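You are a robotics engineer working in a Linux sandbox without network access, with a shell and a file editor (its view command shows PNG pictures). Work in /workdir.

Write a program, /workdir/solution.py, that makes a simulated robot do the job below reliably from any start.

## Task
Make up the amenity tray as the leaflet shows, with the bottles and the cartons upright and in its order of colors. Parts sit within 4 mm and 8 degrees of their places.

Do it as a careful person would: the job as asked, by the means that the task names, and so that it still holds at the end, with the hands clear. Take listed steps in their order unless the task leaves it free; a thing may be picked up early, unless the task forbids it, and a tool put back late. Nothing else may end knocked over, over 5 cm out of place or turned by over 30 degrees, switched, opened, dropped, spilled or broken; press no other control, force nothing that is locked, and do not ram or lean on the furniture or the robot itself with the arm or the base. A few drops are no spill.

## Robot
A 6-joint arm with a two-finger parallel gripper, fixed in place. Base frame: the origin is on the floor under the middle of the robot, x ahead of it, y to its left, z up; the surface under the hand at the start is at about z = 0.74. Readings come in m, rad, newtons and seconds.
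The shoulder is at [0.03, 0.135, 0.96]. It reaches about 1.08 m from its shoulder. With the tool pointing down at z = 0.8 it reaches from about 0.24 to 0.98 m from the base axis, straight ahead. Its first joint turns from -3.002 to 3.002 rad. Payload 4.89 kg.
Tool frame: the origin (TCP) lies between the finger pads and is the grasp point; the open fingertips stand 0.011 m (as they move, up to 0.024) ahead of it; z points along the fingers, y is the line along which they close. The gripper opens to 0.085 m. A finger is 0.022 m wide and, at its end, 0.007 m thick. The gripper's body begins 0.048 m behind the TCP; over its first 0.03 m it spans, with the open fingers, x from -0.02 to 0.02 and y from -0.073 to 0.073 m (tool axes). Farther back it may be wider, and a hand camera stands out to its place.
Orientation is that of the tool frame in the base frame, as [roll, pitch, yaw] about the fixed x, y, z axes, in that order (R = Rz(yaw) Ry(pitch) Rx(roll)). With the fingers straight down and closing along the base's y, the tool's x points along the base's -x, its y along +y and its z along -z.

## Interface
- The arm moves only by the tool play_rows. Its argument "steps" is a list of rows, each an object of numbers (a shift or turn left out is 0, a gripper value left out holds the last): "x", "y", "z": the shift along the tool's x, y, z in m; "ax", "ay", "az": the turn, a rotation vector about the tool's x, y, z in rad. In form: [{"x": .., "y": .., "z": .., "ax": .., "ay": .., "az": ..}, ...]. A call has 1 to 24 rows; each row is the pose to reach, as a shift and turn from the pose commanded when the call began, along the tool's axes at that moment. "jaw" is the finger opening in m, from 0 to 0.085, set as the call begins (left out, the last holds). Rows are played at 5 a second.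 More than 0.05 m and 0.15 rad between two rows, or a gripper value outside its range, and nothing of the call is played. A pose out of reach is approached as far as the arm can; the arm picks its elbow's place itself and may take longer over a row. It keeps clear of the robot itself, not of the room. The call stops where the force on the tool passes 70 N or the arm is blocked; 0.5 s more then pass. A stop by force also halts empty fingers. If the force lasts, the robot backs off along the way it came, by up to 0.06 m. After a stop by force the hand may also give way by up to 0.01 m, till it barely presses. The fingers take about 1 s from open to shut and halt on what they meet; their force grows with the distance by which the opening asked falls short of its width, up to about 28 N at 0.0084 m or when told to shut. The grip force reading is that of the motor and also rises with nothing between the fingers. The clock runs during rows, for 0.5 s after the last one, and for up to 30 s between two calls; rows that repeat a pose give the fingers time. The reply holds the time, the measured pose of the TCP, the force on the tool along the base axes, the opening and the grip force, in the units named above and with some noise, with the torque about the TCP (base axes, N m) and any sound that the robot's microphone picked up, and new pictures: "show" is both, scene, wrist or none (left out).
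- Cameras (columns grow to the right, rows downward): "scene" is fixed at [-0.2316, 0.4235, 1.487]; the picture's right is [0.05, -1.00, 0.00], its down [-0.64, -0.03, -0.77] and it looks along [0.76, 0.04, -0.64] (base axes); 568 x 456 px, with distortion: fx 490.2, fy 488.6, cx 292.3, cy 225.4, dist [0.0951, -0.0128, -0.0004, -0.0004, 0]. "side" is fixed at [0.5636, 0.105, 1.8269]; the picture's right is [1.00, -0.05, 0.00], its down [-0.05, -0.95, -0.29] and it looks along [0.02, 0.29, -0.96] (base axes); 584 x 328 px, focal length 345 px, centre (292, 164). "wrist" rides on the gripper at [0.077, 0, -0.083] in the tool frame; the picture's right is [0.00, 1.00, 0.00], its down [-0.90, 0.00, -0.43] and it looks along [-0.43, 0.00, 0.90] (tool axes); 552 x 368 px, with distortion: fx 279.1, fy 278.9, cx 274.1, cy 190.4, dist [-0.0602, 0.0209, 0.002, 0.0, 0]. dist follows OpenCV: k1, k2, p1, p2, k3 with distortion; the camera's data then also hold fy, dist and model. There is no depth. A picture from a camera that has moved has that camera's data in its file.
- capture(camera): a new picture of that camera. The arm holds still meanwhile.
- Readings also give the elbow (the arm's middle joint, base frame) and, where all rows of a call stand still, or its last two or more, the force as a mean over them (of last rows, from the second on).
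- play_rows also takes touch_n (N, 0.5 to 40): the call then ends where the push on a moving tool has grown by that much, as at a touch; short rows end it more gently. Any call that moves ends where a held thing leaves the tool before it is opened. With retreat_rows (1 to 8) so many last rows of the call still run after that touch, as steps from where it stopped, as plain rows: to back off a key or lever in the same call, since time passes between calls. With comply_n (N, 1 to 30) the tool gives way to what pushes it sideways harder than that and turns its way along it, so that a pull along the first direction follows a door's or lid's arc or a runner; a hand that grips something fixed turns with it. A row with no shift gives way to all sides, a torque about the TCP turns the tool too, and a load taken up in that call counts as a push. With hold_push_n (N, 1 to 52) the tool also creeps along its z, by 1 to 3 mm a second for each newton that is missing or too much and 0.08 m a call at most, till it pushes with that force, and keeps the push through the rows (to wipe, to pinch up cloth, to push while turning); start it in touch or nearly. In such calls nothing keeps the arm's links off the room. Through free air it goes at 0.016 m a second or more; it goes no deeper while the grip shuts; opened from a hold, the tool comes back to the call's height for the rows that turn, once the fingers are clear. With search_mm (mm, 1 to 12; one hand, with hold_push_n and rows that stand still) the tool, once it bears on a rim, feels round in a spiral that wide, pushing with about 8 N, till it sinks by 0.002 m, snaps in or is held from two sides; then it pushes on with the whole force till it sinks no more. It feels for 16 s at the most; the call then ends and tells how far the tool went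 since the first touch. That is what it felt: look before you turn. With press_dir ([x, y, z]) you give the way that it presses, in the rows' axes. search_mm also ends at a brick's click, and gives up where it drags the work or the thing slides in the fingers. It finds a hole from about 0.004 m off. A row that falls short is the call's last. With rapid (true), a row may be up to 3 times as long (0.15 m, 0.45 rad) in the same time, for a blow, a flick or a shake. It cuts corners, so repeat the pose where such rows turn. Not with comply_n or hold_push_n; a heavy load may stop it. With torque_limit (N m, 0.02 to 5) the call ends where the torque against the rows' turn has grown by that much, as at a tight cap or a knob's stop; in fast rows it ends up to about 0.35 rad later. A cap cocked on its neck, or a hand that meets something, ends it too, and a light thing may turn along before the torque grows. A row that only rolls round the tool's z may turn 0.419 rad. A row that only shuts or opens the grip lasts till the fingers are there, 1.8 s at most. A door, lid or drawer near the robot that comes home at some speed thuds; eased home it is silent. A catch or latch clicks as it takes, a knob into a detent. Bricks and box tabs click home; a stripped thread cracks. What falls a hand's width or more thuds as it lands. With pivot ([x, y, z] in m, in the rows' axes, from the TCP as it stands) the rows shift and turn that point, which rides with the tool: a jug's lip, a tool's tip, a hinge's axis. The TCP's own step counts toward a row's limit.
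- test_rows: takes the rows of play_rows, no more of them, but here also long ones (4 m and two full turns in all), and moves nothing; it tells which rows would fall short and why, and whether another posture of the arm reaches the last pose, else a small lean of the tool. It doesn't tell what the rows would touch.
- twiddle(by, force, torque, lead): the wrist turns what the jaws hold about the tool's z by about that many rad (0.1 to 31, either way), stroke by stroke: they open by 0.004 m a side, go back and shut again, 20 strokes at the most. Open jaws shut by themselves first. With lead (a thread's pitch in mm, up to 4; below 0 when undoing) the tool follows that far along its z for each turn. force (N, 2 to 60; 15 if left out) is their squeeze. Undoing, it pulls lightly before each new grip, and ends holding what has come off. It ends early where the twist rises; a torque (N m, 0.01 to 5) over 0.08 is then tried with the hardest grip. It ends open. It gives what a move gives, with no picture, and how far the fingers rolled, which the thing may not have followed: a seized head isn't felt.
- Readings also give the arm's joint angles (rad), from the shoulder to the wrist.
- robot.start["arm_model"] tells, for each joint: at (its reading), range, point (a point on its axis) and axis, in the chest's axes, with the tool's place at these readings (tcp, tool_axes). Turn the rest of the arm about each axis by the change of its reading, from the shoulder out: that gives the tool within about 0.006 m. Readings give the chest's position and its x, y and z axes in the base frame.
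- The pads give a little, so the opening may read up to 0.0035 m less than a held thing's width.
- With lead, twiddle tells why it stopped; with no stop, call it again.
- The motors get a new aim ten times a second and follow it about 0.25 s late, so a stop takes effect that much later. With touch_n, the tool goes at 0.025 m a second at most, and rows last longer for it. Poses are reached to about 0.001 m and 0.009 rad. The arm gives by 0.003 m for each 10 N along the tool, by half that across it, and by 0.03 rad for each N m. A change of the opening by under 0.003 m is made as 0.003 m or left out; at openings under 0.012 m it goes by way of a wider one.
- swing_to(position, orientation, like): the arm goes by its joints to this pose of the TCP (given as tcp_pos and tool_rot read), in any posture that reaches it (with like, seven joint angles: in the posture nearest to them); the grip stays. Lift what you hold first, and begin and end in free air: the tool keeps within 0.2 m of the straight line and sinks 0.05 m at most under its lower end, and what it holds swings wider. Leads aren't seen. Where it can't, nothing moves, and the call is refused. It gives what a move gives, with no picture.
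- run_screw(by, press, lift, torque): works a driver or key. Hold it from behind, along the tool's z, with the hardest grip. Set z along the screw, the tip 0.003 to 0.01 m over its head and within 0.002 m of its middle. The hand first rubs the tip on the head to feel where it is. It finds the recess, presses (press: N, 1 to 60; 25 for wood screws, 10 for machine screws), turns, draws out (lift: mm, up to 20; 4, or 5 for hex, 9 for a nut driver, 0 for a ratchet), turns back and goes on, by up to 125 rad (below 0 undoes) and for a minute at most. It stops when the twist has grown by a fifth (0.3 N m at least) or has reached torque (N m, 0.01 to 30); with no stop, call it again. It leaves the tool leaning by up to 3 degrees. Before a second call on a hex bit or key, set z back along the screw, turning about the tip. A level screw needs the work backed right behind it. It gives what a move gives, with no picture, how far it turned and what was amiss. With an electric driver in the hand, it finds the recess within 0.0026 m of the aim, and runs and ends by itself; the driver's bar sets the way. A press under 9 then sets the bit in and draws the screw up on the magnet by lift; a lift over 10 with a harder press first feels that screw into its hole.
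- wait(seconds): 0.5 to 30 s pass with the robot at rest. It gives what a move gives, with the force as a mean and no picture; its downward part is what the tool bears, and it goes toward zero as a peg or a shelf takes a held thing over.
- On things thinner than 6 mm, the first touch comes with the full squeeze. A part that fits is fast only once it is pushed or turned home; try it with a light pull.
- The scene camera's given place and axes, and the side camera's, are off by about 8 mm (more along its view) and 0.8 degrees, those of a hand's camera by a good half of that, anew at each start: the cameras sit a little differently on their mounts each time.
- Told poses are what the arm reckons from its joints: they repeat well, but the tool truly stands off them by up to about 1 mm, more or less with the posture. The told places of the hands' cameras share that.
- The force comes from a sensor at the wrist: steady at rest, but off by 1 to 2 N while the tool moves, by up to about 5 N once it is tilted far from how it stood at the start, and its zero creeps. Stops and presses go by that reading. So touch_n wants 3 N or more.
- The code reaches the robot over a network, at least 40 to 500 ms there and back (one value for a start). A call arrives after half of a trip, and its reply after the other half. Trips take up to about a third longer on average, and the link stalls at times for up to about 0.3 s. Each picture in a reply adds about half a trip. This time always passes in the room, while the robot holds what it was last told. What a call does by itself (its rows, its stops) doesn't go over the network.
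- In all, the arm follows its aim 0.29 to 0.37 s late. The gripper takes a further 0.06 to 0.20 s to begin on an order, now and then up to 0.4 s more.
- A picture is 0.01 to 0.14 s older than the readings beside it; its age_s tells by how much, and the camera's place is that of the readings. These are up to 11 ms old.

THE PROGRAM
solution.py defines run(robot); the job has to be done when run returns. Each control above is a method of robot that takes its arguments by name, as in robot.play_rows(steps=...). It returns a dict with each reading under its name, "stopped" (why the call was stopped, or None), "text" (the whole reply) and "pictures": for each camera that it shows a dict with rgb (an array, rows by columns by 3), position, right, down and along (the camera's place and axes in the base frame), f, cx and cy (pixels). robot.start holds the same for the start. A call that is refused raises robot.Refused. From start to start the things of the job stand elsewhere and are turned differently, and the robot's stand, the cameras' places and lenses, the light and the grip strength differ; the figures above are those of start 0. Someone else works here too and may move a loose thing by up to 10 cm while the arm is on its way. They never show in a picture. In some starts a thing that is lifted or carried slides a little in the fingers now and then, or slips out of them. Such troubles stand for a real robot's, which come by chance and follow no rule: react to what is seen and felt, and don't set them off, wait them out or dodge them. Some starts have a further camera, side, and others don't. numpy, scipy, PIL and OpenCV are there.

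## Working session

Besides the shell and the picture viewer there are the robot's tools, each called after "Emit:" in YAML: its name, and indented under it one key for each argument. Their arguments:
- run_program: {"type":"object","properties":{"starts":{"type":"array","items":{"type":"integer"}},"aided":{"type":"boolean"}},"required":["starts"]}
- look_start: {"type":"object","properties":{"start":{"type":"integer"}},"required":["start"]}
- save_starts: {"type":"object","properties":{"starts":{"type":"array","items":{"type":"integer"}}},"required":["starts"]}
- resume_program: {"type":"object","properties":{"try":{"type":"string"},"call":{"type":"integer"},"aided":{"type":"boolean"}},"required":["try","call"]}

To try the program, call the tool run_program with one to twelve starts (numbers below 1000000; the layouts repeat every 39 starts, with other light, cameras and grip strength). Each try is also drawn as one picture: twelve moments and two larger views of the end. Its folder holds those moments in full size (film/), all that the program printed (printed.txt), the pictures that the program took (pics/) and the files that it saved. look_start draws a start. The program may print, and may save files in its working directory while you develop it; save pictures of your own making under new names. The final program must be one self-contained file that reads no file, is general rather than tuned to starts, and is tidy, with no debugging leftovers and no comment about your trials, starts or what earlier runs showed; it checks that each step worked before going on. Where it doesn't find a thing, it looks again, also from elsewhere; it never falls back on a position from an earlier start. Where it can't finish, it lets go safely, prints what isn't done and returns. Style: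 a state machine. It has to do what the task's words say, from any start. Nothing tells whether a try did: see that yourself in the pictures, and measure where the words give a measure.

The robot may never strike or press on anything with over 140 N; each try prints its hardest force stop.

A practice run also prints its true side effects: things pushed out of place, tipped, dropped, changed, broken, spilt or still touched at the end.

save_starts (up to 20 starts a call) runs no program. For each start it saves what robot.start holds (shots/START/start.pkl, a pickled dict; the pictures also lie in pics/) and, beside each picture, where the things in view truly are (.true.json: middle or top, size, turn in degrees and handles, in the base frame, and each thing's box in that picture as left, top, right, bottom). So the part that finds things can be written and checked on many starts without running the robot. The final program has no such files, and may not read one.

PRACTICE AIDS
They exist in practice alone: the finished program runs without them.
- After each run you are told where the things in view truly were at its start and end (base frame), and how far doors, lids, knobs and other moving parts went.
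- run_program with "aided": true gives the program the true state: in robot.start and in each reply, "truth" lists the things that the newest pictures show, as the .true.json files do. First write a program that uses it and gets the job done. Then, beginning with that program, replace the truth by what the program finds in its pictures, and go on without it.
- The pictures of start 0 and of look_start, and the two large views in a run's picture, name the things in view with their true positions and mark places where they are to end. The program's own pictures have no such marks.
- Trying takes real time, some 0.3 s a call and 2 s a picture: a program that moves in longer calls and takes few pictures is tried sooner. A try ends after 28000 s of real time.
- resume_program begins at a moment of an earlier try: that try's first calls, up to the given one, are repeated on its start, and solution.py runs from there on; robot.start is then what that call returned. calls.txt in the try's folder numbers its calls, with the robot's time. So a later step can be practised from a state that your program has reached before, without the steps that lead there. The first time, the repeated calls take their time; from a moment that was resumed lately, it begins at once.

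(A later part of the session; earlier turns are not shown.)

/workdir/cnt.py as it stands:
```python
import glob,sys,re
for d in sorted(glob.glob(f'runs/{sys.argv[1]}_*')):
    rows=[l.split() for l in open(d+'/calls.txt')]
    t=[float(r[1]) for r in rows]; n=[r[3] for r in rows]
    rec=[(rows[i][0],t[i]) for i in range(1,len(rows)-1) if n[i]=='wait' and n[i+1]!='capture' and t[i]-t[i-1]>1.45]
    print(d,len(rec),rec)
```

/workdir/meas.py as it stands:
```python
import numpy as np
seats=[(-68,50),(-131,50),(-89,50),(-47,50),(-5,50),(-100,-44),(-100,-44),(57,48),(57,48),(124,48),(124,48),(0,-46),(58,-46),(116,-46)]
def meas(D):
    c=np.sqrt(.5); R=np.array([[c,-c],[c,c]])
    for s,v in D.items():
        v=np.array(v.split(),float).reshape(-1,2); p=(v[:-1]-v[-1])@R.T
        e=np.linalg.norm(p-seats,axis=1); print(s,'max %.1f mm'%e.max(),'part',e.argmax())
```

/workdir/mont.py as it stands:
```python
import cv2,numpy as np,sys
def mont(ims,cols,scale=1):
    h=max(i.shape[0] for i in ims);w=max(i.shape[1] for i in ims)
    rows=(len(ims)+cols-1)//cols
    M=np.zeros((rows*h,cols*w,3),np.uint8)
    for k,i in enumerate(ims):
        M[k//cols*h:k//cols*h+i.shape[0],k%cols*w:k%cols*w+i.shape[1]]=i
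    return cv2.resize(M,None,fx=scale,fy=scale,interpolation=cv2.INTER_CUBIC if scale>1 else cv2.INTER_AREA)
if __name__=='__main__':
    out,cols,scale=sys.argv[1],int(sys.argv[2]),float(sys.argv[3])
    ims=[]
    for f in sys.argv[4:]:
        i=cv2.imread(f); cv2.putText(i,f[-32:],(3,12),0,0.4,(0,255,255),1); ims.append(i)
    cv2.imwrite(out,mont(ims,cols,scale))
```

View /workdir/v/slips015.png

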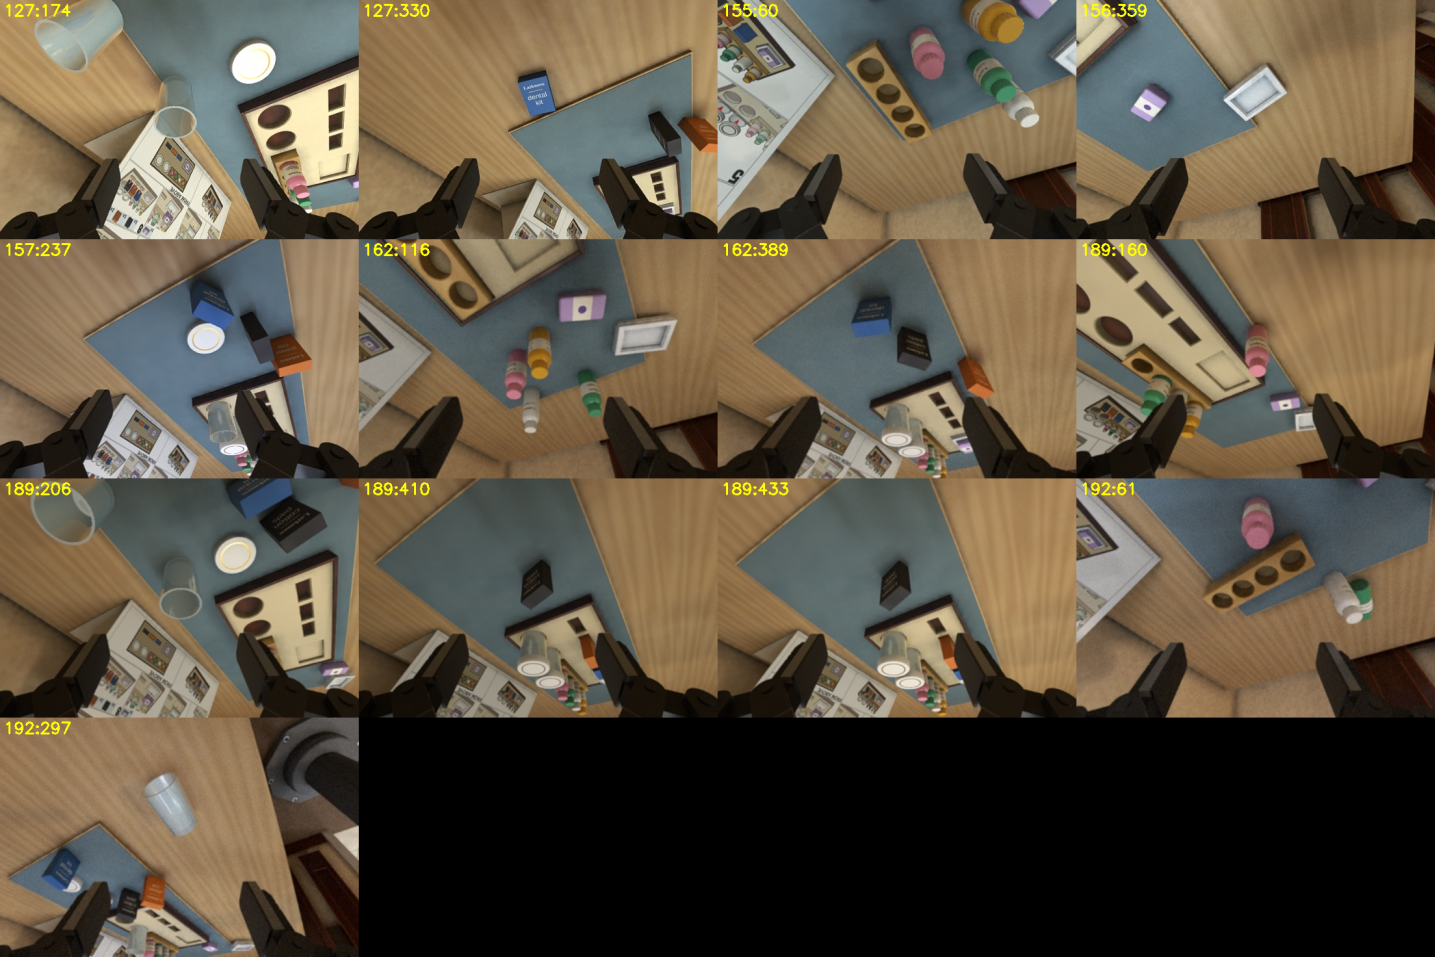

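Emit:
run_program:
  starts: [197,200,203,206,207,208,209,210,211,212,213,214]

```text
start 197: the program ran to its end; ended at 897 s after 427 calls; force stops 0; side effects: none; picture: runs/016_start197/film.png
truly, at the start (base frame, m): bamboo bottle stand middle [0.363, 0.785, 0.766], turned 41.0 degrees; guest shampoo bottle middle [0.493, 0.735, 0.794], turned -176.0 degrees; guest conditioner bottle middle [0.404, 0.696, 0.794], turned 35.0 degrees; guest body wash bottle middle [0.18, 0.726, 0.756], turned 43.0 degrees; guest lotion bottle middle [0.368, 0.635, 0.794], turned 131.0 degrees; soap saucer middle [0.26, 0.606, 0.759], turned -45.0 degrees; wrapped soap middle [0.337, 0.528, 0.761], turned -45.0 degrees; frosted rinsing glass middle [0.806, 0.361, 0.79], turned -45.0 degrees; glass cover middle [0.739, 0.293, 0.756], turned -45.0 degrees; frosted rinsing glass middle [0.944, 0.4, 0.766], turned -37.0 degrees; glass cover middle [0.853, 0.177, 0.756], turned -179.0 degrees; dental kit carton middle [0.844, 0.078, 0.762], turned -54.0 degrees; shower cap carton middle [0.52, 0.286, 0.783], turned -58.0 degrees; cotton pad carton middle [0.669, 0.232, 0.783], turned 115.0 degrees; amenity tray middle [0.552, 0.431, 0.762], turned -45.0 degrees
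truly, at the end (base frame, m): bamboo bottle stand middle [0.539, 0.514, 0.772], turned -45.0 degrees; guest shampoo bottle middle [0.494, 0.559, 0.806], turned -171.0 degrees; guest conditioner bottle middle [0.524, 0.528, 0.806], turned -47.0 degrees; guest body wash bottle middle [0.553, 0.5, 0.806], turned 120.0 degrees; guest lotion bottle middle [0.583, 0.47, 0.806], turned 123.0 degrees; soap saucer middle [0.45, 0.471, 0.772], turned 135.0 degrees; wrapped soap middle [0.45, 0.471, 0.784], turned -45.0 degrees; frosted rinsing glass middle [0.626, 0.425, 0.796], turned 29.0 degrees; glass cover middle [0.627, 0.426, 0.831], turned -105.0 degrees; frosted rinsing glass middle [0.672, 0.378, 0.796], turned 117.0 degrees; glass cover middle [0.672, 0.377, 0.831], turned 101.0 degrees; dental kit carton middle [0.519, 0.4, 0.789], turned -45.0 degrees; shower cap carton middle [0.56, 0.358, 0.789], turned 135.0 degrees; cotton pad carton middle [0.601, 0.317, 0.789], turned -45.0 degrees; amenity tray middle [0.552, 0.431, 0.762], turned -45.0 degrees; amenity board middle [0.569, 0.449, 0.745], turned -45.0 degrees
The tray is made up as the leaflet shows.

start 200: the program ran to its end; ended at 887 s after 438 calls; force stops 0; side effects: none; picture: runs/016_start200/film.png
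truly, at the start (base frame, m): bamboo bottle stand middle [0.346, 0.803, 0.766], turned 128.0 degrees; guest shampoo bottle middle [0.326, 0.607, 0.794], turned -127.0 degrees; guest conditioner bottle middle [0.32, 0.706, 0.794], turned -91.0 degrees; guest body wash bottle middle [0.209, 0.652, 0.794], turned 7.0 degrees; guest lotion bottle middle [0.327, 0.403, 0.794], turned -137.0 degrees; soap saucer middle [0.107, 0.57, 0.755], turned 32.0 degrees; wrapped soap middle [0.235, 0.519, 0.761], turned -64.0 degrees; frosted rinsing glass middle [0.781, 0.36, 0.79], turned 163.0 degrees; glass cover middle [0.646, 0.279, 0.756], turned -109.0 degrees; frosted rinsing glass middle [0.857, 0.262, 0.79], turned -180.0 degrees; glass cover middle [0.807, 0.176, 0.754], turned -17.0 degrees; dental kit carton middle [0.697, 0.14, 0.783], turned 130.0 degrees; shower cap carton middle [0.574, 0.198, 0.783], turned 50.0 degrees; cotton pad carton middle [0.636, 0.177, 0.783], turned -45.0 degrees; amenity tray middle [0.481, 0.431, 0.762], turned -45.0 degrees; amenity board middle [0.499, 0.449, 0.745], turned -45.0 degrees
truly, at the end (base frame, m): bamboo bottle stand middle [0.468, 0.514, 0.772], turned 135.0 degrees; guest shampoo bottle middle [0.423, 0.557, 0.806], turned 74.0 degrees; guest conditioner bottle middle [0.454, 0.529, 0.806], turned -168.0 degrees; guest body wash bottle middle [0.482, 0.498, 0.806], turned 22.0 degrees; guest lotion bottle middle [0.513, 0.469, 0.806], turned 29.0 degrees; soap saucer middle [0.379, 0.472, 0.772], turned -45.0 degrees; wrapped soap middle [0.379, 0.472, 0.784], turned 135.0 degrees; frosted rinsing glass middle [0.556, 0.425, 0.796], turned -178.0 degrees; glass cover middle [0.555, 0.425, 0.831], turned -78.0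 degrees; frosted rinsing glass middle [0.603, 0.377, 0.796], turned 91.0 degrees; glass cover middle [0.602, 0.377, 0.831], turned -17.0 degrees; dental kit carton middle [0.448, 0.399, 0.789], turned -46.0 degrees; shower cap carton middle [0.489, 0.358, 0.789], turned 135.0 degrees; cotton pad carton middle [0.53, 0.316, 0.789], turned 135.0 degrees; amenity tray middle [0.481, 0.431, 0.762], turned -45.0 degrees; amenity board middle [0.499, 0.449, 0.745], turned -45.0 degrees
The tray is made up as the leaflet shows.

start 203: the program ran to its end; ended at 1304 s after 554 calls; force stops 0; side effects: none; picture: runs/016_start203/film.png
truly, at the start (base frame, m): bamboo bottle stand middle [0.37, 0.891, 0.765], turned -80.0 degrees; guest shampoo bottle middle [0.267, 0.697, 0.794], turned 179.0 degrees; guest conditioner bottle middle [0.25, 0.809, 0.794], turned -59.0 degrees; guest body wash bottle middle [0.213, 0.759, 0.794], turned 48.0 degrees; guest lotion bottle middle [0.361, 0.714, 0.794], turned -45.0 degrees; soap saucer middle [0.099, 0.658, 0.755], turned 125.0 degrees; wrapped soap middle [0.267, 0.599, 0.761], turned -45.0 degrees; frosted rinsing glass middle [0.747, 0.402, 0.79], turned 44.0 degrees; glass cover middle [0.664, 0.325, 0.756], turned 103.0 degrees; frosted rinsing glass middle [0.859, 0.37, 0.79], turned -160.0 degrees; glass cover middle [0.781, 0.281, 0.756], turned 53.0 degrees; dental kit carton middle [0.713, 0.24, 0.783], turned 102.0 degrees; shower cap carton middle [0.563, 0.273, 0.783], turned -108.0 degrees; cotton pad carton middle [0.605, 0.231, 0.783], turned 23.0 degrees; amenity tray middle [0.481, 0.502, 0.762], turned -45.0 degrees
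truly, at the end (base frame, m): bamboo bottle stand middle [0.456, 0.597, 0.772], turned 137.0 degrees; guest shampoo bottle middle [0.41, 0.641, 0.806], turned 114.0 degrees; guest conditioner bottle middle [0.44, 0.611, 0.806], turned 15.0 degrees; guest body wash bottle middle [0.471, 0.584, 0.806], turned 75.0 degrees; guest lotion bottle middle [0.501, 0.554, 0.806], turned 159.0 degrees; soap saucer middle [0.368, 0.55, 0.772], turned -43.0 degrees; wrapped soap middle [0.368, 0.55, 0.784], turned 137.0 degrees; frosted rinsing glass middle [0.545, 0.509, 0.796], turned -75.0 degrees; glass cover middle [0.545, 0.509, 0.831], turned -12.0 degrees; frosted rinsing glass middle [0.593, 0.463, 0.796], turned 132.0 degrees; glass cover middle [0.593, 0.463, 0.831], turned -168.0 degrees; dental kit carton middle [0.44, 0.48, 0.789], turned 136.0 degrees; shower cap carton middle [0.481, 0.44, 0.789], turned 136.0 degrees; cotton pad carton middle [0.524, 0.4, 0.789], turned -44.0 degrees; amenity tray middle [0.471, 0.513, 0.762], turned -44.0 degrees; amenity board middle [0.498, 0.52, 0.745], turned -45.0 degrees
The tray is made up as the leaflet shows.

start 206: the program ran to its end; ended at 1079 s after 576 calls; force stops 0; side effects: none; picture: runs/016_start206/film.png
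truly, at the start (base frame, m): bamboo bottle stand middle [0.344, 0.914, 0.766], turned -21.0 degrees; guest shampoo bottle middle [0.32, 0.718, 0.794], turned 5.0 degrees; guest conditioner bottle middle [0.278, 0.855, 0.794], turned 23.0 degrees; guest body wash bottle middle [0.231, 0.817, 0.794], turned 114.0 degrees; guest lotion bottle middle [0.396, 0.75, 0.794], turned -45.0 degrees; soap saucer middle [0.145, 0.724, 0.759], turned -47.0 degrees; wrapped soap middle [0.28, 0.62, 0.761], turned -151.0 degrees; frosted rinsing glass middle [0.78, 0.459, 0.79], turned 143.0 degrees; glass cover middle [0.722, 0.394, 0.756], turned 75.0 degrees; frosted rinsing glass middle [0.868, 0.369, 0.79], turned 18.0 degrees; glass cover middle [0.758, 0.294, 0.756], turned 166.0 degrees; dental kit carton middle [0.735, 0.207, 0.783], turned 172.0 degrees; shower cap carton middle [0.642, 0.268, 0.783], turned -4.0 degrees; cotton pad carton middle [0.58, 0.297, 0.783], turned 113.0 degrees
truly, at the end (base frame, m): bamboo bottle stand middle [0.503, 0.621, 0.772], turned 135.0 degrees; guest shampoo bottle middle [0.458, 0.665, 0.806], turned 76.0 degrees; guest conditioner bottle middle [0.488, 0.635, 0.806], turned -45.0 degrees; guest body wash bottle middle [0.518, 0.606, 0.806], turned 73.0 degrees; guest lotion bottle middle [0.548, 0.576, 0.806], turned -59.0 degrees; soap saucer middle [0.413, 0.578, 0.772], turned -45.0 degrees; wrapped soap middle [0.413, 0.577, 0.784], turned 135.0 degrees; frosted rinsing glass middle [0.59, 0.531, 0.796], turned -82.0 degrees; glass cover middle [0.59, 0.531, 0.831], turned -34.0 degrees; frosted rinsing glass middle [0.637, 0.484, 0.796], turned -12.0 degrees; glass cover middle [0.637, 0.483, 0.831], turned 20.0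 degrees; dental kit carton middle [0.484, 0.505, 0.789], turned 135.0 degrees; shower cap carton middle [0.525, 0.464, 0.789], turned -45.0 degrees; cotton pad carton middle [0.566, 0.423, 0.789], turned 136.0 degrees; amenity tray middle [0.516, 0.538, 0.762], turned -45.0 degrees; amenity board middle [0.534, 0.555, 0.745], turned -45.0 degrees
The tray is made up as the leaflet shows.

start 207: the program ran to its end; ended at 974 s after 394 calls; force stops 0; side effects: none; picture: runs/016_start207/film.png
truly, at the start (base frame, m): bamboo bottle stand middle [0.747, 0.43, 0.766], turned 158.0 degrees; guest shampoo bottle middle [0.59, 0.3, 0.794], turned -90.0 degrees; guest conditioner bottle middle [0.623, 0.365, 0.794], turned -66.0 degrees; guest body wash bottle middle [0.582, 0.459, 0.794], turned 60.0 degrees; guest lotion bottle middle [0.66, 0.3, 0.794], turned -90.0 degrees; soap saucer middle [0.499, 0.443, 0.759], turned 5.0 degrees; wrapped soap middle [0.499, 0.317, 0.761], turned -53.0 degrees; frosted rinsing glass middle [0.725, -0.165, 0.79], turned -90.0 degrees; glass cover middle [0.609, -0.171, 0.756], turned -15.0 degrees; frosted rinsing glass middle [0.738, -0.24, 0.79], turned 90.0 degrees; glass cover middle [0.515, -0.333, 0.756], turned 146.0 degrees; dental kit carton middle [0.679, -0.325, 0.783], turned -15.0 degrees; shower cap carton middle [0.525, -0.148, 0.783], turned -90.0 degrees; cotton pad carton middle [0.525, -0.224, 0.783], turned -90.0 degrees; amenity tray middle [0.595, 0.065, 0.762], turned -90.0 degrees
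truly, at the end (base frame, m): bamboo bottle stand middle [0.645, 0.133, 0.772], turned -90.0 degrees; guest shampoo bottle middle [0.645, 0.195, 0.806], turned 84.0 degrees; guest conditioner bottle middle [0.645, 0.154, 0.806], turned 104.0 degrees; guest body wash bottle middle [0.645, 0.112, 0.806], turned 169.0 degrees; guest lotion bottle middle [0.644, 0.07, 0.806], turned 89.0 degrees; soap saucer middle [0.551, 0.164, 0.772], turned -90.0 degrees; wrapped soap middle [0.551, 0.164, 0.784], turned 90.0 degrees; frosted rinsing glass middle [0.643, 0.008, 0.796], turned -111.0 degrees; glass cover middle [0.643, 0.008, 0.831], turned -144.0 degrees; frosted rinsing glass middle [0.642, -0.058, 0.796], turned 165.0 degrees; glass cover middle [0.642, -0.058, 0.831], turned -40.0 degrees; dental kit carton middle [0.548, 0.066, 0.789], turned 90.0 degrees; shower cap carton middle [0.548, 0.007, 0.789], turned -90.0 degrees; cotton pad carton middle [0.548, -0.051, 0.789], turned -90.0 degrees; amenity tray middle [0.595, 0.065, 0.762], turned -90.0 degrees; amenity board middle [0.62, 0.065, 0.745], turned -90.0 degrees
The tray is made up as the leaflet shows.

start 208: the program ran to its end; ended at 987 s after 527 calls; force stops 0; side effects: none; picture: runs/016_start208/film.png
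truly, at the start (base frame, m): bamboo bottle stand middle [0.408, 0.769, 0.766], turned -45.0 degrees; guest shampoo bottle middle [0.481, 0.315, 0.794], turned 168.0 degrees; guest conditioner bottle middle [0.322, 0.753, 0.794], turned -45.0 degrees; guest body wash bottle middle [0.252, 0.732, 0.794], turned -57.0 degrees; guest lotion bottle middle [0.354, 0.666, 0.794], turned 150.0 degrees; soap saucer middle [0.202, 0.665, 0.759], turned 23.0 degrees; wrapped soap middle [0.317, 0.603, 0.761], turned 93.0 degrees; frosted rinsing glass middle [0.783, 0.381, 0.79], turned 34.0 degrees; glass cover middle [0.704, 0.329, 0.756], turned -45.0 degrees; frosted rinsing glass middle [0.89, 0.297, 0.79], turned 175.0 degrees; glass cover middle [0.789, 0.266, 0.756], turned 159.0 degrees; dental kit carton middle [0.725, 0.159, 0.783], turned -45.0 degrees; shower cap carton middle [0.59, 0.216, 0.783], turned 70.0 degrees; cotton pad carton middle [0.623, 0.299, 0.783], turned -137.0 degrees
truly, at the end (base frame, m): bamboo bottle stand middle [0.504, 0.549, 0.772], turned -45.0 degrees; guest shampoo bottle middle [0.459, 0.594, 0.806], turned -73.0 degrees; guest conditioner bottle middle [0.489, 0.564, 0.806], turned -92.0 degrees; guest body wash bottle middle [0.519, 0.534, 0.806], turned -107.0 degrees; guest lotion bottle middle [0.548, 0.505, 0.806], turned -95.0 degrees; soap saucer middle [0.414, 0.505, 0.772], turned 135.0 degrees; wrapped soap middle [0.414, 0.506, 0.784], turned -45.0 degrees; frosted rinsing glass middle [0.591, 0.459, 0.796], turned 40.0 degrees; glass cover middle [0.59, 0.459, 0.831], turned 96.0 degrees; frosted rinsing glass middle [0.638, 0.412, 0.796], turned -101.0 degrees; glass cover middle [0.638, 0.412, 0.831], turned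 -149.0 degrees; dental kit carton middle [0.483, 0.434, 0.789], turned 135.0 degrees; shower cap carton middle [0.524, 0.393, 0.789], turned -45.0 degrees; cotton pad carton middle [0.566, 0.352, 0.789], turned 135.0 degrees; amenity tray middle [0.516, 0.466, 0.762], turned -45.0 degrees; amenity board middle [0.534, 0.484, 0.745], turned -45.0 degrees
The tray is made up as the leaflet shows.

start 209: the program ran to its end; ended at 825 s after 366 calls; force stops 0; side effects: none; picture: runs/016_start209/film.png
truly, at the start (base frame, m): bamboo bottle stand middle [0.732, 0.255, 0.766], turned -90.0 degrees; guest shampoo bottle middle [0.566, 0.213, 0.794], turned 128.0 degrees; guest conditioner bottle middle [0.661, 0.257, 0.794], turned 54.0 degrees; guest body wash bottle middle [0.596, 0.268, 0.794], turned 6.0 degrees; guest lotion bottle middle [0.66, 0.2, 0.794], turned -90.0 degrees; soap saucer middle [0.449, 0.335, 0.757], turned 67.0 degrees; wrapped soap middle [0.475, 0.197, 0.761], turned 151.0 degrees; frosted rinsing glass middle [0.762, -0.274, 0.79], turned -179.0 degrees; glass cover middle [0.663, -0.29, 0.756], turned -156.0 degrees; frosted rinsing glass middle [0.756, -0.378, 0.79], turned 56.0 degrees; glass cover middle [0.589, -0.426, 0.756], turned -114.0 degrees; dental kit carton middle [0.67, -0.384, 0.783], turned 6.0 degrees; shower cap carton middle [0.495, -0.277, 0.783], turned 6.0 degrees; cotton pad carton middle [0.58, -0.259, 0.783], turned 160.0 degrees
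truly, at the end (base frame, m): bamboo bottle stand middle [0.645, 0.033, 0.772], turned -90.0 degrees; guest shampoo bottle middle [0.646, 0.095, 0.806], turned -127.0 degrees; guest conditioner bottle middle [0.645, 0.054, 0.806], turned 19.0 degrees; guest body wash bottle middle [0.646, 0.013, 0.806], turned -117.0 degrees; guest lotion bottle middle [0.646, -0.031, 0.806], turned -92.0 degrees; soap saucer middle [0.551, 0.065, 0.772], turned -90.0 degrees; wrapped soap middle [0.551, 0.065, 0.784], turned -90.0 degrees; frosted rinsing glass middle [0.643, -0.092, 0.796], turned 82.0 degrees; glass cover middle [0.642, -0.092, 0.831], turned 151.0 degrees; frosted rinsing glass middle [0.642, -0.158, 0.796], turned -145.0 degrees; glass cover middle [0.643, -0.159, 0.831], turned -48.0 degrees; dental kit carton middle [0.549, -0.035, 0.789], turned 90.0 degrees; shower cap carton middle [0.55, -0.093, 0.789], turned -90.0 degrees; cotton pad carton middle [0.549, -0.151, 0.789], turned -90.0 degrees; amenity tray middle [0.595, -0.035, 0.762], turned -90.0 degrees; amenity board middle [0.62, -0.035, 0.745], turned -90.0 degrees
The tray is made up as the leaflet shows.

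start 210: the program ran to its end; ended at 729 s after 385 calls; force stops 0; side effects: none; picture: runs/016_start210/film.png
truly, at the start (base frame, m): bamboo bottle stand middle [0.424, 0.728, 0.766], turned -79.0 degrees; guest shampoo bottle middle [0.392, 0.602, 0.794], turned 153.0 degrees; guest conditioner bottle middle [0.357, 0.647, 0.794], turned -45.0 degrees; guest body wash bottle middle [0.328, 0.561, 0.794], turned -66.0 degrees; guest lotion bottle middle [0.419, 0.54, 0.794], turned -121.0 degrees; soap saucer middle [0.223, 0.532, 0.759], turned -36.0 degrees; wrapped soap middle [0.311, 0.461, 0.761], turned -14.0 degrees; frosted rinsing glass middle [0.806, 0.29, 0.79], turned -45.0 degrees; glass cover middle [0.739, 0.223, 0.756], turned -45.0 degrees; frosted rinsing glass middle [0.978, 0.191, 0.785], turned -8.0 degrees; glass cover middle [0.843, 0.212, 0.756], turned 145.0 degrees; dental kit carton middle [0.786, 0.086, 0.783], turned 97.0 degrees; shower cap carton middle [0.616, 0.139, 0.783], turned -152.0 degrees; cotton pad carton middle [0.706, 0.107, 0.783], turned -45.0 degrees; amenity tray middle [0.552, 0.361, 0.762], turned -45.0 degrees; amenity board middle [0.569, 0.378, 0.745], turned -45.0 degrees
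truly, at the end (base frame, m): bamboo bottle stand middle [0.539, 0.444, 0.772], turned -45.0 degrees; guest shampoo bottle middle [0.495, 0.489, 0.806], turned 112.0 degrees; guest conditioner bottle middle [0.525, 0.458, 0.806], turned -20.0 degrees; guest body wash bottle middle [0.555, 0.429, 0.806], turned -4.0 degrees; guest lotion bottle middle [0.584, 0.399, 0.806], turned -142.0 degrees; soap saucer middle [0.45, 0.4, 0.772], turned 135.0 degrees; wrapped soap middle [0.451, 0.399, 0.784], turned 135.0 degrees; frosted rinsing glass middle [0.626, 0.354, 0.796], turned -166.0 degrees; glass cover middle [0.626, 0.353, 0.831], turned -55.0 degrees; frosted rinsing glass middle [0.674, 0.306, 0.796], turned 150.0 degrees; glass cover middle [0.674, 0.306, 0.831], turned -24.0 degrees; dental kit carton middle [0.519, 0.328, 0.789], turned 135.0 degrees; shower cap carton middle [0.56, 0.286, 0.789], turned 135.0 degrees; cotton pad carton middle [0.601, 0.245, 0.789], turned -45.0 degrees; amenity tray middle [0.552, 0.361, 0.762], turned -45.0 degrees; amenity board middle [0.569, 0.378, 0.745], turned -45.0 degrees
The tray is made up as the leaflet shows.

start 211: the program ran to its end; ended at 800 s after 418 calls; force stops 0; side effects: none; picture: runs/016_start211/film.png
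truly, at the start (base frame, m): bamboo bottle stand middle [0.443, 0.733, 0.766], turned -45.0 degrees; guest shampoo bottle middle [0.36, 0.632, 0.794], turned -110.0 degrees; guest conditioner bottle middle [0.319, 0.729, 0.794], turned -88.0 degrees; guest body wash bottle middle [0.126, 0.666, 0.756], turned 47.0 degrees; guest lotion bottle middle [0.415, 0.668, 0.794], turned -15.0 degrees; soap saucer middle [0.272, 0.609, 0.759], turned -30.0 degrees; wrapped soap middle [0.314, 0.514, 0.761], turned -114.0 degrees; frosted rinsing glass middle [0.806, 0.361, 0.79], turned -45.0 degrees; glass cover middle [0.739, 0.294, 0.756], turned -45.0 degrees; frosted rinsing glass middle [0.865, 0.318, 0.79], turned 43.0 degrees; glass cover middle [0.858, 0.193, 0.756], turned 109.0 degrees; dental kit carton middle [0.76, 0.124, 0.783], turned -45.0 degrees; shower cap carton middle [0.498, 0.299, 0.783], turned -30.0 degrees; cotton pad carton middle [0.696, 0.18, 0.783], turned 89.0 degrees
truly, at the end (base frame, m): bamboo bottle stand middle [0.539, 0.514, 0.772], turned -45.0 degrees; guest shampoo bottle middle [0.494, 0.558, 0.806], turned -169.0 degrees; guest conditioner bottle middle [0.523, 0.529, 0.806], turned -168.0 degrees; guest body wash bottle middle [0.553, 0.499, 0.806], turned 117.0 degrees; guest lotion bottle middle [0.583, 0.469, 0.806], turned 90.0 degrees; soap saucer middle [0.45, 0.471, 0.772], turned -45.0 degrees; wrapped soap middle [0.449, 0.472, 0.784], turned -46.0 degrees; frosted rinsing glass middle [0.626, 0.425, 0.796], turned 131.0 degrees; glass cover middle [0.626, 0.426, 0.831], turned 6.0 degrees; frosted rinsing glass middle [0.673, 0.377, 0.796], turned -3.0 degrees; glass cover middle [0.673, 0.378, 0.831], turned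 95.0 degrees; dental kit carton middle [0.518, 0.399, 0.789], turned 135.0 degrees; shower cap carton middle [0.56, 0.359, 0.789], turned -45.0 degrees; cotton pad carton middle [0.601, 0.316, 0.789], turned 135.0 degrees; amenity tray middle [0.551, 0.431, 0.762], turned -45.0 degrees; amenity board middle [0.569, 0.449, 0.745], turned -45.0 degrees
The tray is made up as the leaflet shows.

start 212: the program ran to its end; ended at 865 s after 376 calls; force stops 0; side effects: none; picture: runs/016_start212/film.png
truly, at the start (base frame, m): bamboo bottle stand middle [0.479, 0.698, 0.766], turned -45.0 degrees; guest shampoo bottle middle [0.351, 0.568, 0.794], turned 172.0 degrees; guest conditioner bottle middle [0.303, 0.624, 0.794], turned -82.0 degrees; guest body wash bottle middle [0.351, 0.718, 0.794], turned 180.0 degrees; guest lotion bottle middle [0.416, 0.632, 0.794], turned 18.0 degrees; soap saucer middle [0.271, 0.477, 0.755], turned 24.0 degrees; wrapped soap middle [0.373, 0.493, 0.761], turned -45.0 degrees; frosted rinsing glass middle [0.835, 0.333, 0.79], turned -78.0 degrees; glass cover middle [0.774, 0.258, 0.756], turned -45.0 degrees; frosted rinsing glass middle [0.913, 0.275, 0.79], turned 101.0 degrees; glass cover middle [0.846, 0.137, 0.756], turned -65.0 degrees; dental kit carton middle [0.843, 0.024, 0.75], turned -143.0 degrees; shower cap carton middle [0.697, 0.173, 0.783], turned 112.0 degrees; cotton pad carton middle [0.54, 0.257, 0.783], turned -35.0 degrees; amenity tray middle [0.587, 0.396, 0.762], turned -45.0 degrees; amenity board middle [0.605, 0.414, 0.745], turned -45.0 degrees
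truly, at the end (base frame, m): bamboo bottle stand middle [0.575, 0.48, 0.772], turned -45.0 degrees; guest shampoo bottle middle [0.53, 0.524, 0.806], turned 67.0 degrees; guest conditioner bottle middle [0.56, 0.494, 0.806], turned 58.0 degrees; guest body wash bottle middle [0.59, 0.464, 0.806], turned -85.0 degrees; guest lotion bottle middle [0.62, 0.435, 0.806], turned 138.0 degrees; soap saucer middle [0.485, 0.436, 0.772], turned 135.0 degrees; wrapped soap middle [0.485, 0.436, 0.784], turned 134.0 degrees; frosted rinsing glass middle [0.662, 0.389, 0.796], turned 138.0 degrees; glass cover middle [0.662, 0.389, 0.831], turned 166.0 degrees; frosted rinsing glass middle [0.708, 0.342, 0.796], turned 62.0 degrees; glass cover middle [0.708, 0.342, 0.831], turned 16.0 degrees; dental kit carton middle [0.554, 0.364, 0.789], turned -45.0 degrees; shower cap carton middle [0.596, 0.322, 0.789], turned -45.0 degrees; cotton pad carton middle [0.637, 0.281, 0.789], turned 136.0 degrees; amenity tray middle [0.587, 0.396, 0.762], turned -45.0 degrees; amenity board middle [0.605, 0.414, 0.745], turned -45.0 degrees
The tray is made up as the leaflet shows.

start 213: the program ran to its end; ended at 898 s after 435 calls; force stops 0; side effects: none; picture: runs/016_start213/film.png
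truly, at the start (base frame, m): bamboo bottle stand middle [0.372, 0.733, 0.766], turned -45.0 degrees; guest shampoo bottle middle [0.35, 0.669, 0.794], turned -100.0 degrees; guest conditioner bottle middle [0.404, 0.867, 0.756], turned 134.0 degrees; guest body wash bottle middle [0.188, 0.797, 0.756], turned 45.0 degrees; guest lotion bottle middle [0.28, 0.64, 0.794], turned 84.0 degrees; soap saucer middle [0.154, 0.598, 0.759], turned 105.0 degrees; wrapped soap middle [0.249, 0.542, 0.761], turned 103.0 degrees; frosted rinsing glass middle [0.761, 0.323, 0.79], turned 111.0 degrees; glass cover middle [0.644, 0.264, 0.756], turned 97.0 degrees; frosted rinsing glass middle [0.857, 0.276, 0.79], turned -174.0 degrees; glass cover middle [0.792, 0.212, 0.756], turned 131.0 degrees; dental kit carton middle [0.696, 0.088, 0.783], turned -13.0 degrees; shower cap carton middle [0.559, 0.191, 0.783], turned -140.0 degrees; cotton pad carton middle [0.59, 0.15, 0.783], turned 44.0 degrees; amenity tray middle [0.481, 0.432, 0.762], turned -45.0 degrees
truly, at the end (base frame, m): bamboo bottle stand middle [0.467, 0.514, 0.772], turned 135.0 degrees; guest shampoo bottle middle [0.423, 0.559, 0.806], turned 49.0 degrees; guest conditioner bottle middle [0.452, 0.53, 0.806], turned -124.0 degrees; guest body wash bottle middle [0.482, 0.499, 0.806], turned -34.0 degrees; guest lotion bottle middle [0.512, 0.469, 0.806], turned -168.0 degrees; soap saucer middle [0.378, 0.471, 0.772], turned 135.0 degrees; wrapped soap middle [0.379, 0.471, 0.784], turned 135.0 degrees; frosted rinsing glass middle [0.556, 0.424, 0.796], turned 180.0 degrees; glass cover middle [0.555, 0.425, 0.831], turned -169.0 degrees; frosted rinsing glass middle [0.603, 0.378, 0.796],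 turned -26.0 degrees; glass cover middle [0.603, 0.377, 0.831], turned -89.0 degrees; dental kit carton middle [0.448, 0.399, 0.789], turned -45.0 degrees; shower cap carton middle [0.49, 0.358, 0.789], turned 135.0 degrees; cotton pad carton middle [0.53, 0.317, 0.789], turned 135.0 degrees; amenity tray middle [0.481, 0.432, 0.762], turned -45.0 degrees; amenity board middle [0.498, 0.449, 0.745], turned -45.0 degrees
The tray is made up as the leaflet shows.

start 214: the program ran to its end; ended at 834 s after 403 calls; force stops 0; side effects: none; picture: runs/016_start214/film.png
truly, at the start (base frame, m): bamboo bottle stand middle [0.457, 0.801, 0.765], turned 111.0 degrees; guest shampoo bottle middle [0.382, 0.594, 0.794], turned -45.0 degrees; guest conditioner bottle middle [0.276, 0.683, 0.794], turned 92.0 degrees; guest body wash bottle middle [0.281, 0.807, 0.756], turned -135.0 degrees; guest lotion bottle middle [0.431, 0.643, 0.794], turned -45.0 degrees; soap saucer middle [0.203, 0.576, 0.757], turned 141.0 degrees; wrapped soap middle [0.327, 0.517, 0.761], turned 148.0 degrees; frosted rinsing glass middle [0.857, 0.341, 0.79], turned 171.0 degrees; glass cover middle [0.772, 0.272, 0.756], turned -79.0 degrees; frosted rinsing glass middle [0.923, 0.276, 0.79], turned -20.0 degrees; glass cover middle [0.82, 0.173, 0.756], turned -58.0 degrees; dental kit carton middle [0.824, 0.046, 0.762], turned -40.0 degrees; shower cap carton middle [0.646, 0.243, 0.783], turned -170.0 degrees; cotton pad carton middle [0.647, 0.152, 0.783], turned 43.0 degrees
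truly, at the end (base frame, m): bamboo bottle stand middle [0.539, 0.515, 0.772], turned 135.0 degrees; guest shampoo bottle middle [0.494, 0.559, 0.806], turned -65.0 degrees; guest conditioner bottle middle [0.523, 0.529, 0.806], turned 105.0 degrees; guest body wash bottle middle [0.554, 0.5, 0.806], turned 172.0 degrees; guest lotion bottle middle [0.583, 0.47, 0.806], turned 170.0 degrees; soap saucer middle [0.45, 0.471, 0.772], turned -45.0 degrees; wrapped soap middle [0.45, 0.47, 0.784], turned -45.0 degrees; frosted rinsing glass middle [0.625, 0.425, 0.796], turned 2.0 degrees; glass cover middle [0.625, 0.425, 0.831], turned 76.0 degrees; frosted rinsing glass middle [0.673, 0.376, 0.796], turned 115.0 degrees; glass cover middle [0.674, 0.376, 0.831], turned 2.0 degrees; dental kit carton middle [0.52, 0.399, 0.789], turned -45.0 degrees; shower cap carton middle [0.559, 0.358, 0.789], turned 135.0 degrees; cotton pad carton middle [0.601, 0.316, 0.789], turned -45.0 degrees; amenity tray middle [0.552, 0.431, 0.762], turned -45.0 degrees; amenity board middle [0.569, 0.449, 0.745], turned -45.0 degrees
The tray is made up as the leaflet shows.
```

```bash
cd /workdir; cp solution.py final_015.py; python cnt.py 016; python - <<'E'
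import glob,json,os
import numpy as np
d='runs/016_start203'
rows=[l.split() for l in open(d+'/calls.txt')]
print(' '.join(f"{r[0]}{r[3][0]}" if r[3]=='capture' else r[3][0] for r in rows))
E
```

```text
runs/016_start197 0 []
runs/016_start200 2 [('66', 147.0), ('305', 633.5)]
runs/016_start203 0 []
runs/016_start206 3 [('96', 186.5), ('119', 227.3), ('534', 1010.2)]
runs/016_start207 0 []
runs/016_start208 3 [('62', 124.0), ('126', 250.0), ('239', 467.9)]
runs/016_start209 0 []
runs/016_start210 0 []
runs/016_start211 0 []
runs/016_start212 0 []
runs/016_start213 0 []
runs/016_start214 1 [('304', 638.2)]
1c 2c w 4c p w 7c p w 10c p w 13c p w 16c p w 19c p w 22c p w 25c p w 28c p w 31c p w 34c p w 37c p w 40c p w 43c p w 46c p w 49c p w 52c p p w 56c p p p p p p w 64c p p p p p p w 72c p w 75c p p w 79c p p p p p w 86c p p p p p p w 94c p w 97c p p w 101c p p p p p w 108c p p p p p p w 116c p w 119c p p w 123c p p p p p p w 131c p p p p w 137c p p p p w 143c p w 146c p w 149c p p p p p w 156c p p p p p p w 164c p w 167c p w 170c p w 173c p w 176c p w 179c p w 182c p p w 186c p p w 190c p w 193c p w 196c p w 199c p p p w 204c p p p p p w 211c p p p p p p w 219c p w 222c p p w 226c p p p p p p w 234c p p p p p p w 242c p p w 246c p p w 250c p p p p p p w 258c p p p p p p w 266c p w 269c p p w 273c p p p p p w 280c p p p p p p w 288c p w 291c p p w 295c p p p p p w 302c p p p p p p w 310c p w 313c p p w 317c p p p p p w 324c p p p p p p w 332c p w 335c p p w 339c p p p p p w 346c p p p p w 352c p p p p p p w 360c p w 363c p p w 367c p p p p p p w 375c p p p p p p w 383c p w 386c p p w 390c p p p p p w 397c p p p p p p p p w 407c p p p p p w 414c p p p p p p p p w 424c p p p p w 430c p p p p w 436c p p p p w 442c p p p p p p p p w 452c p p p p p p p w 461c p p p p p p p w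 470c p w 473c p w 476c p p w 480c p p w 484c p p p p p w 491c p p p p p p w 499c p w 502c p p w 506c p p p p p w 513c p p p p p p w 521c p w 524c p p w 528c p p p p p p w 536c p p p p p p w 544c p w 547c p w 550c p w 553c p
```

View /workdir/runs/016_start203/film.png

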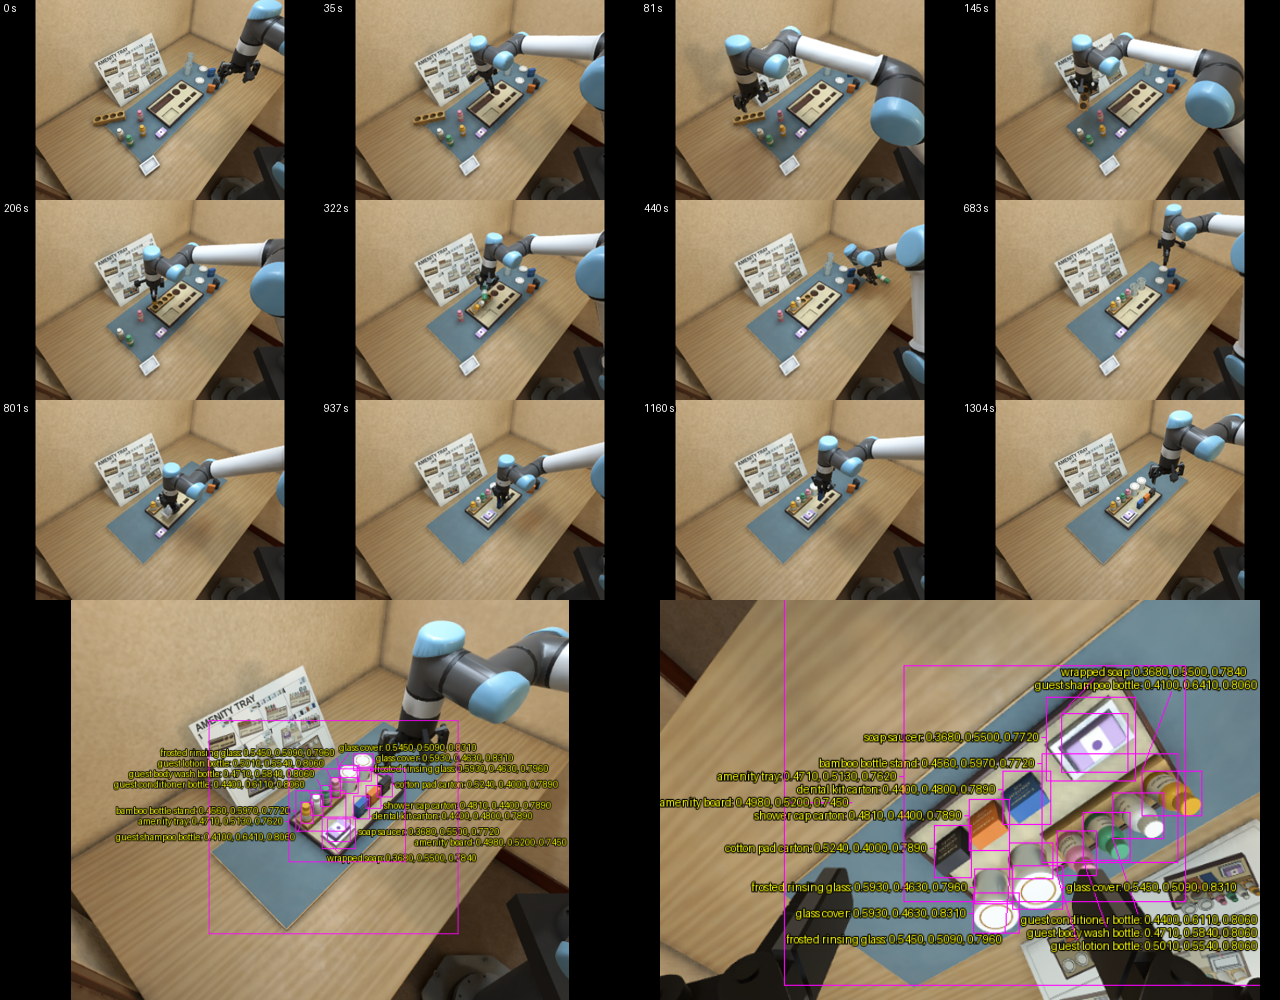

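```bash
cd /workdir && cat > capm.py <<'E'
import glob,cv2,os,sys
from mont import mont
d=glob.glob('runs/'+sys.argv[1])[0]
rows=[l.split() for l in open(d+'/calls.txt')]
caps=[int(r[0]) for r in rows if r[3]=='capture']
fs=sorted(f for f in glob.glob(d+'/pics/*.png') if not os.path.basename(f).startswith('000'))
ims=[]
for c in sys.argv[5:]:
    i=cv2.imread(fs[caps.index(int(c))]); cv2.putText(i,c,(5,24),0,0.8,(0,255,255),2); ims.append(i)
cv2.imwrite(sys.argv[2],mont(ims,int(sys.argv[3]),float(sys.argv[4])))
E
python capm.py '016*203' v/a.png 3 0.85 123 131 137 143 146 149 156 164 167; python capm.py '016*203' v/b.png 3 0.85 390 397 407 414 424 430 442 452 461 470 480 491
```

```text
(no output)
```

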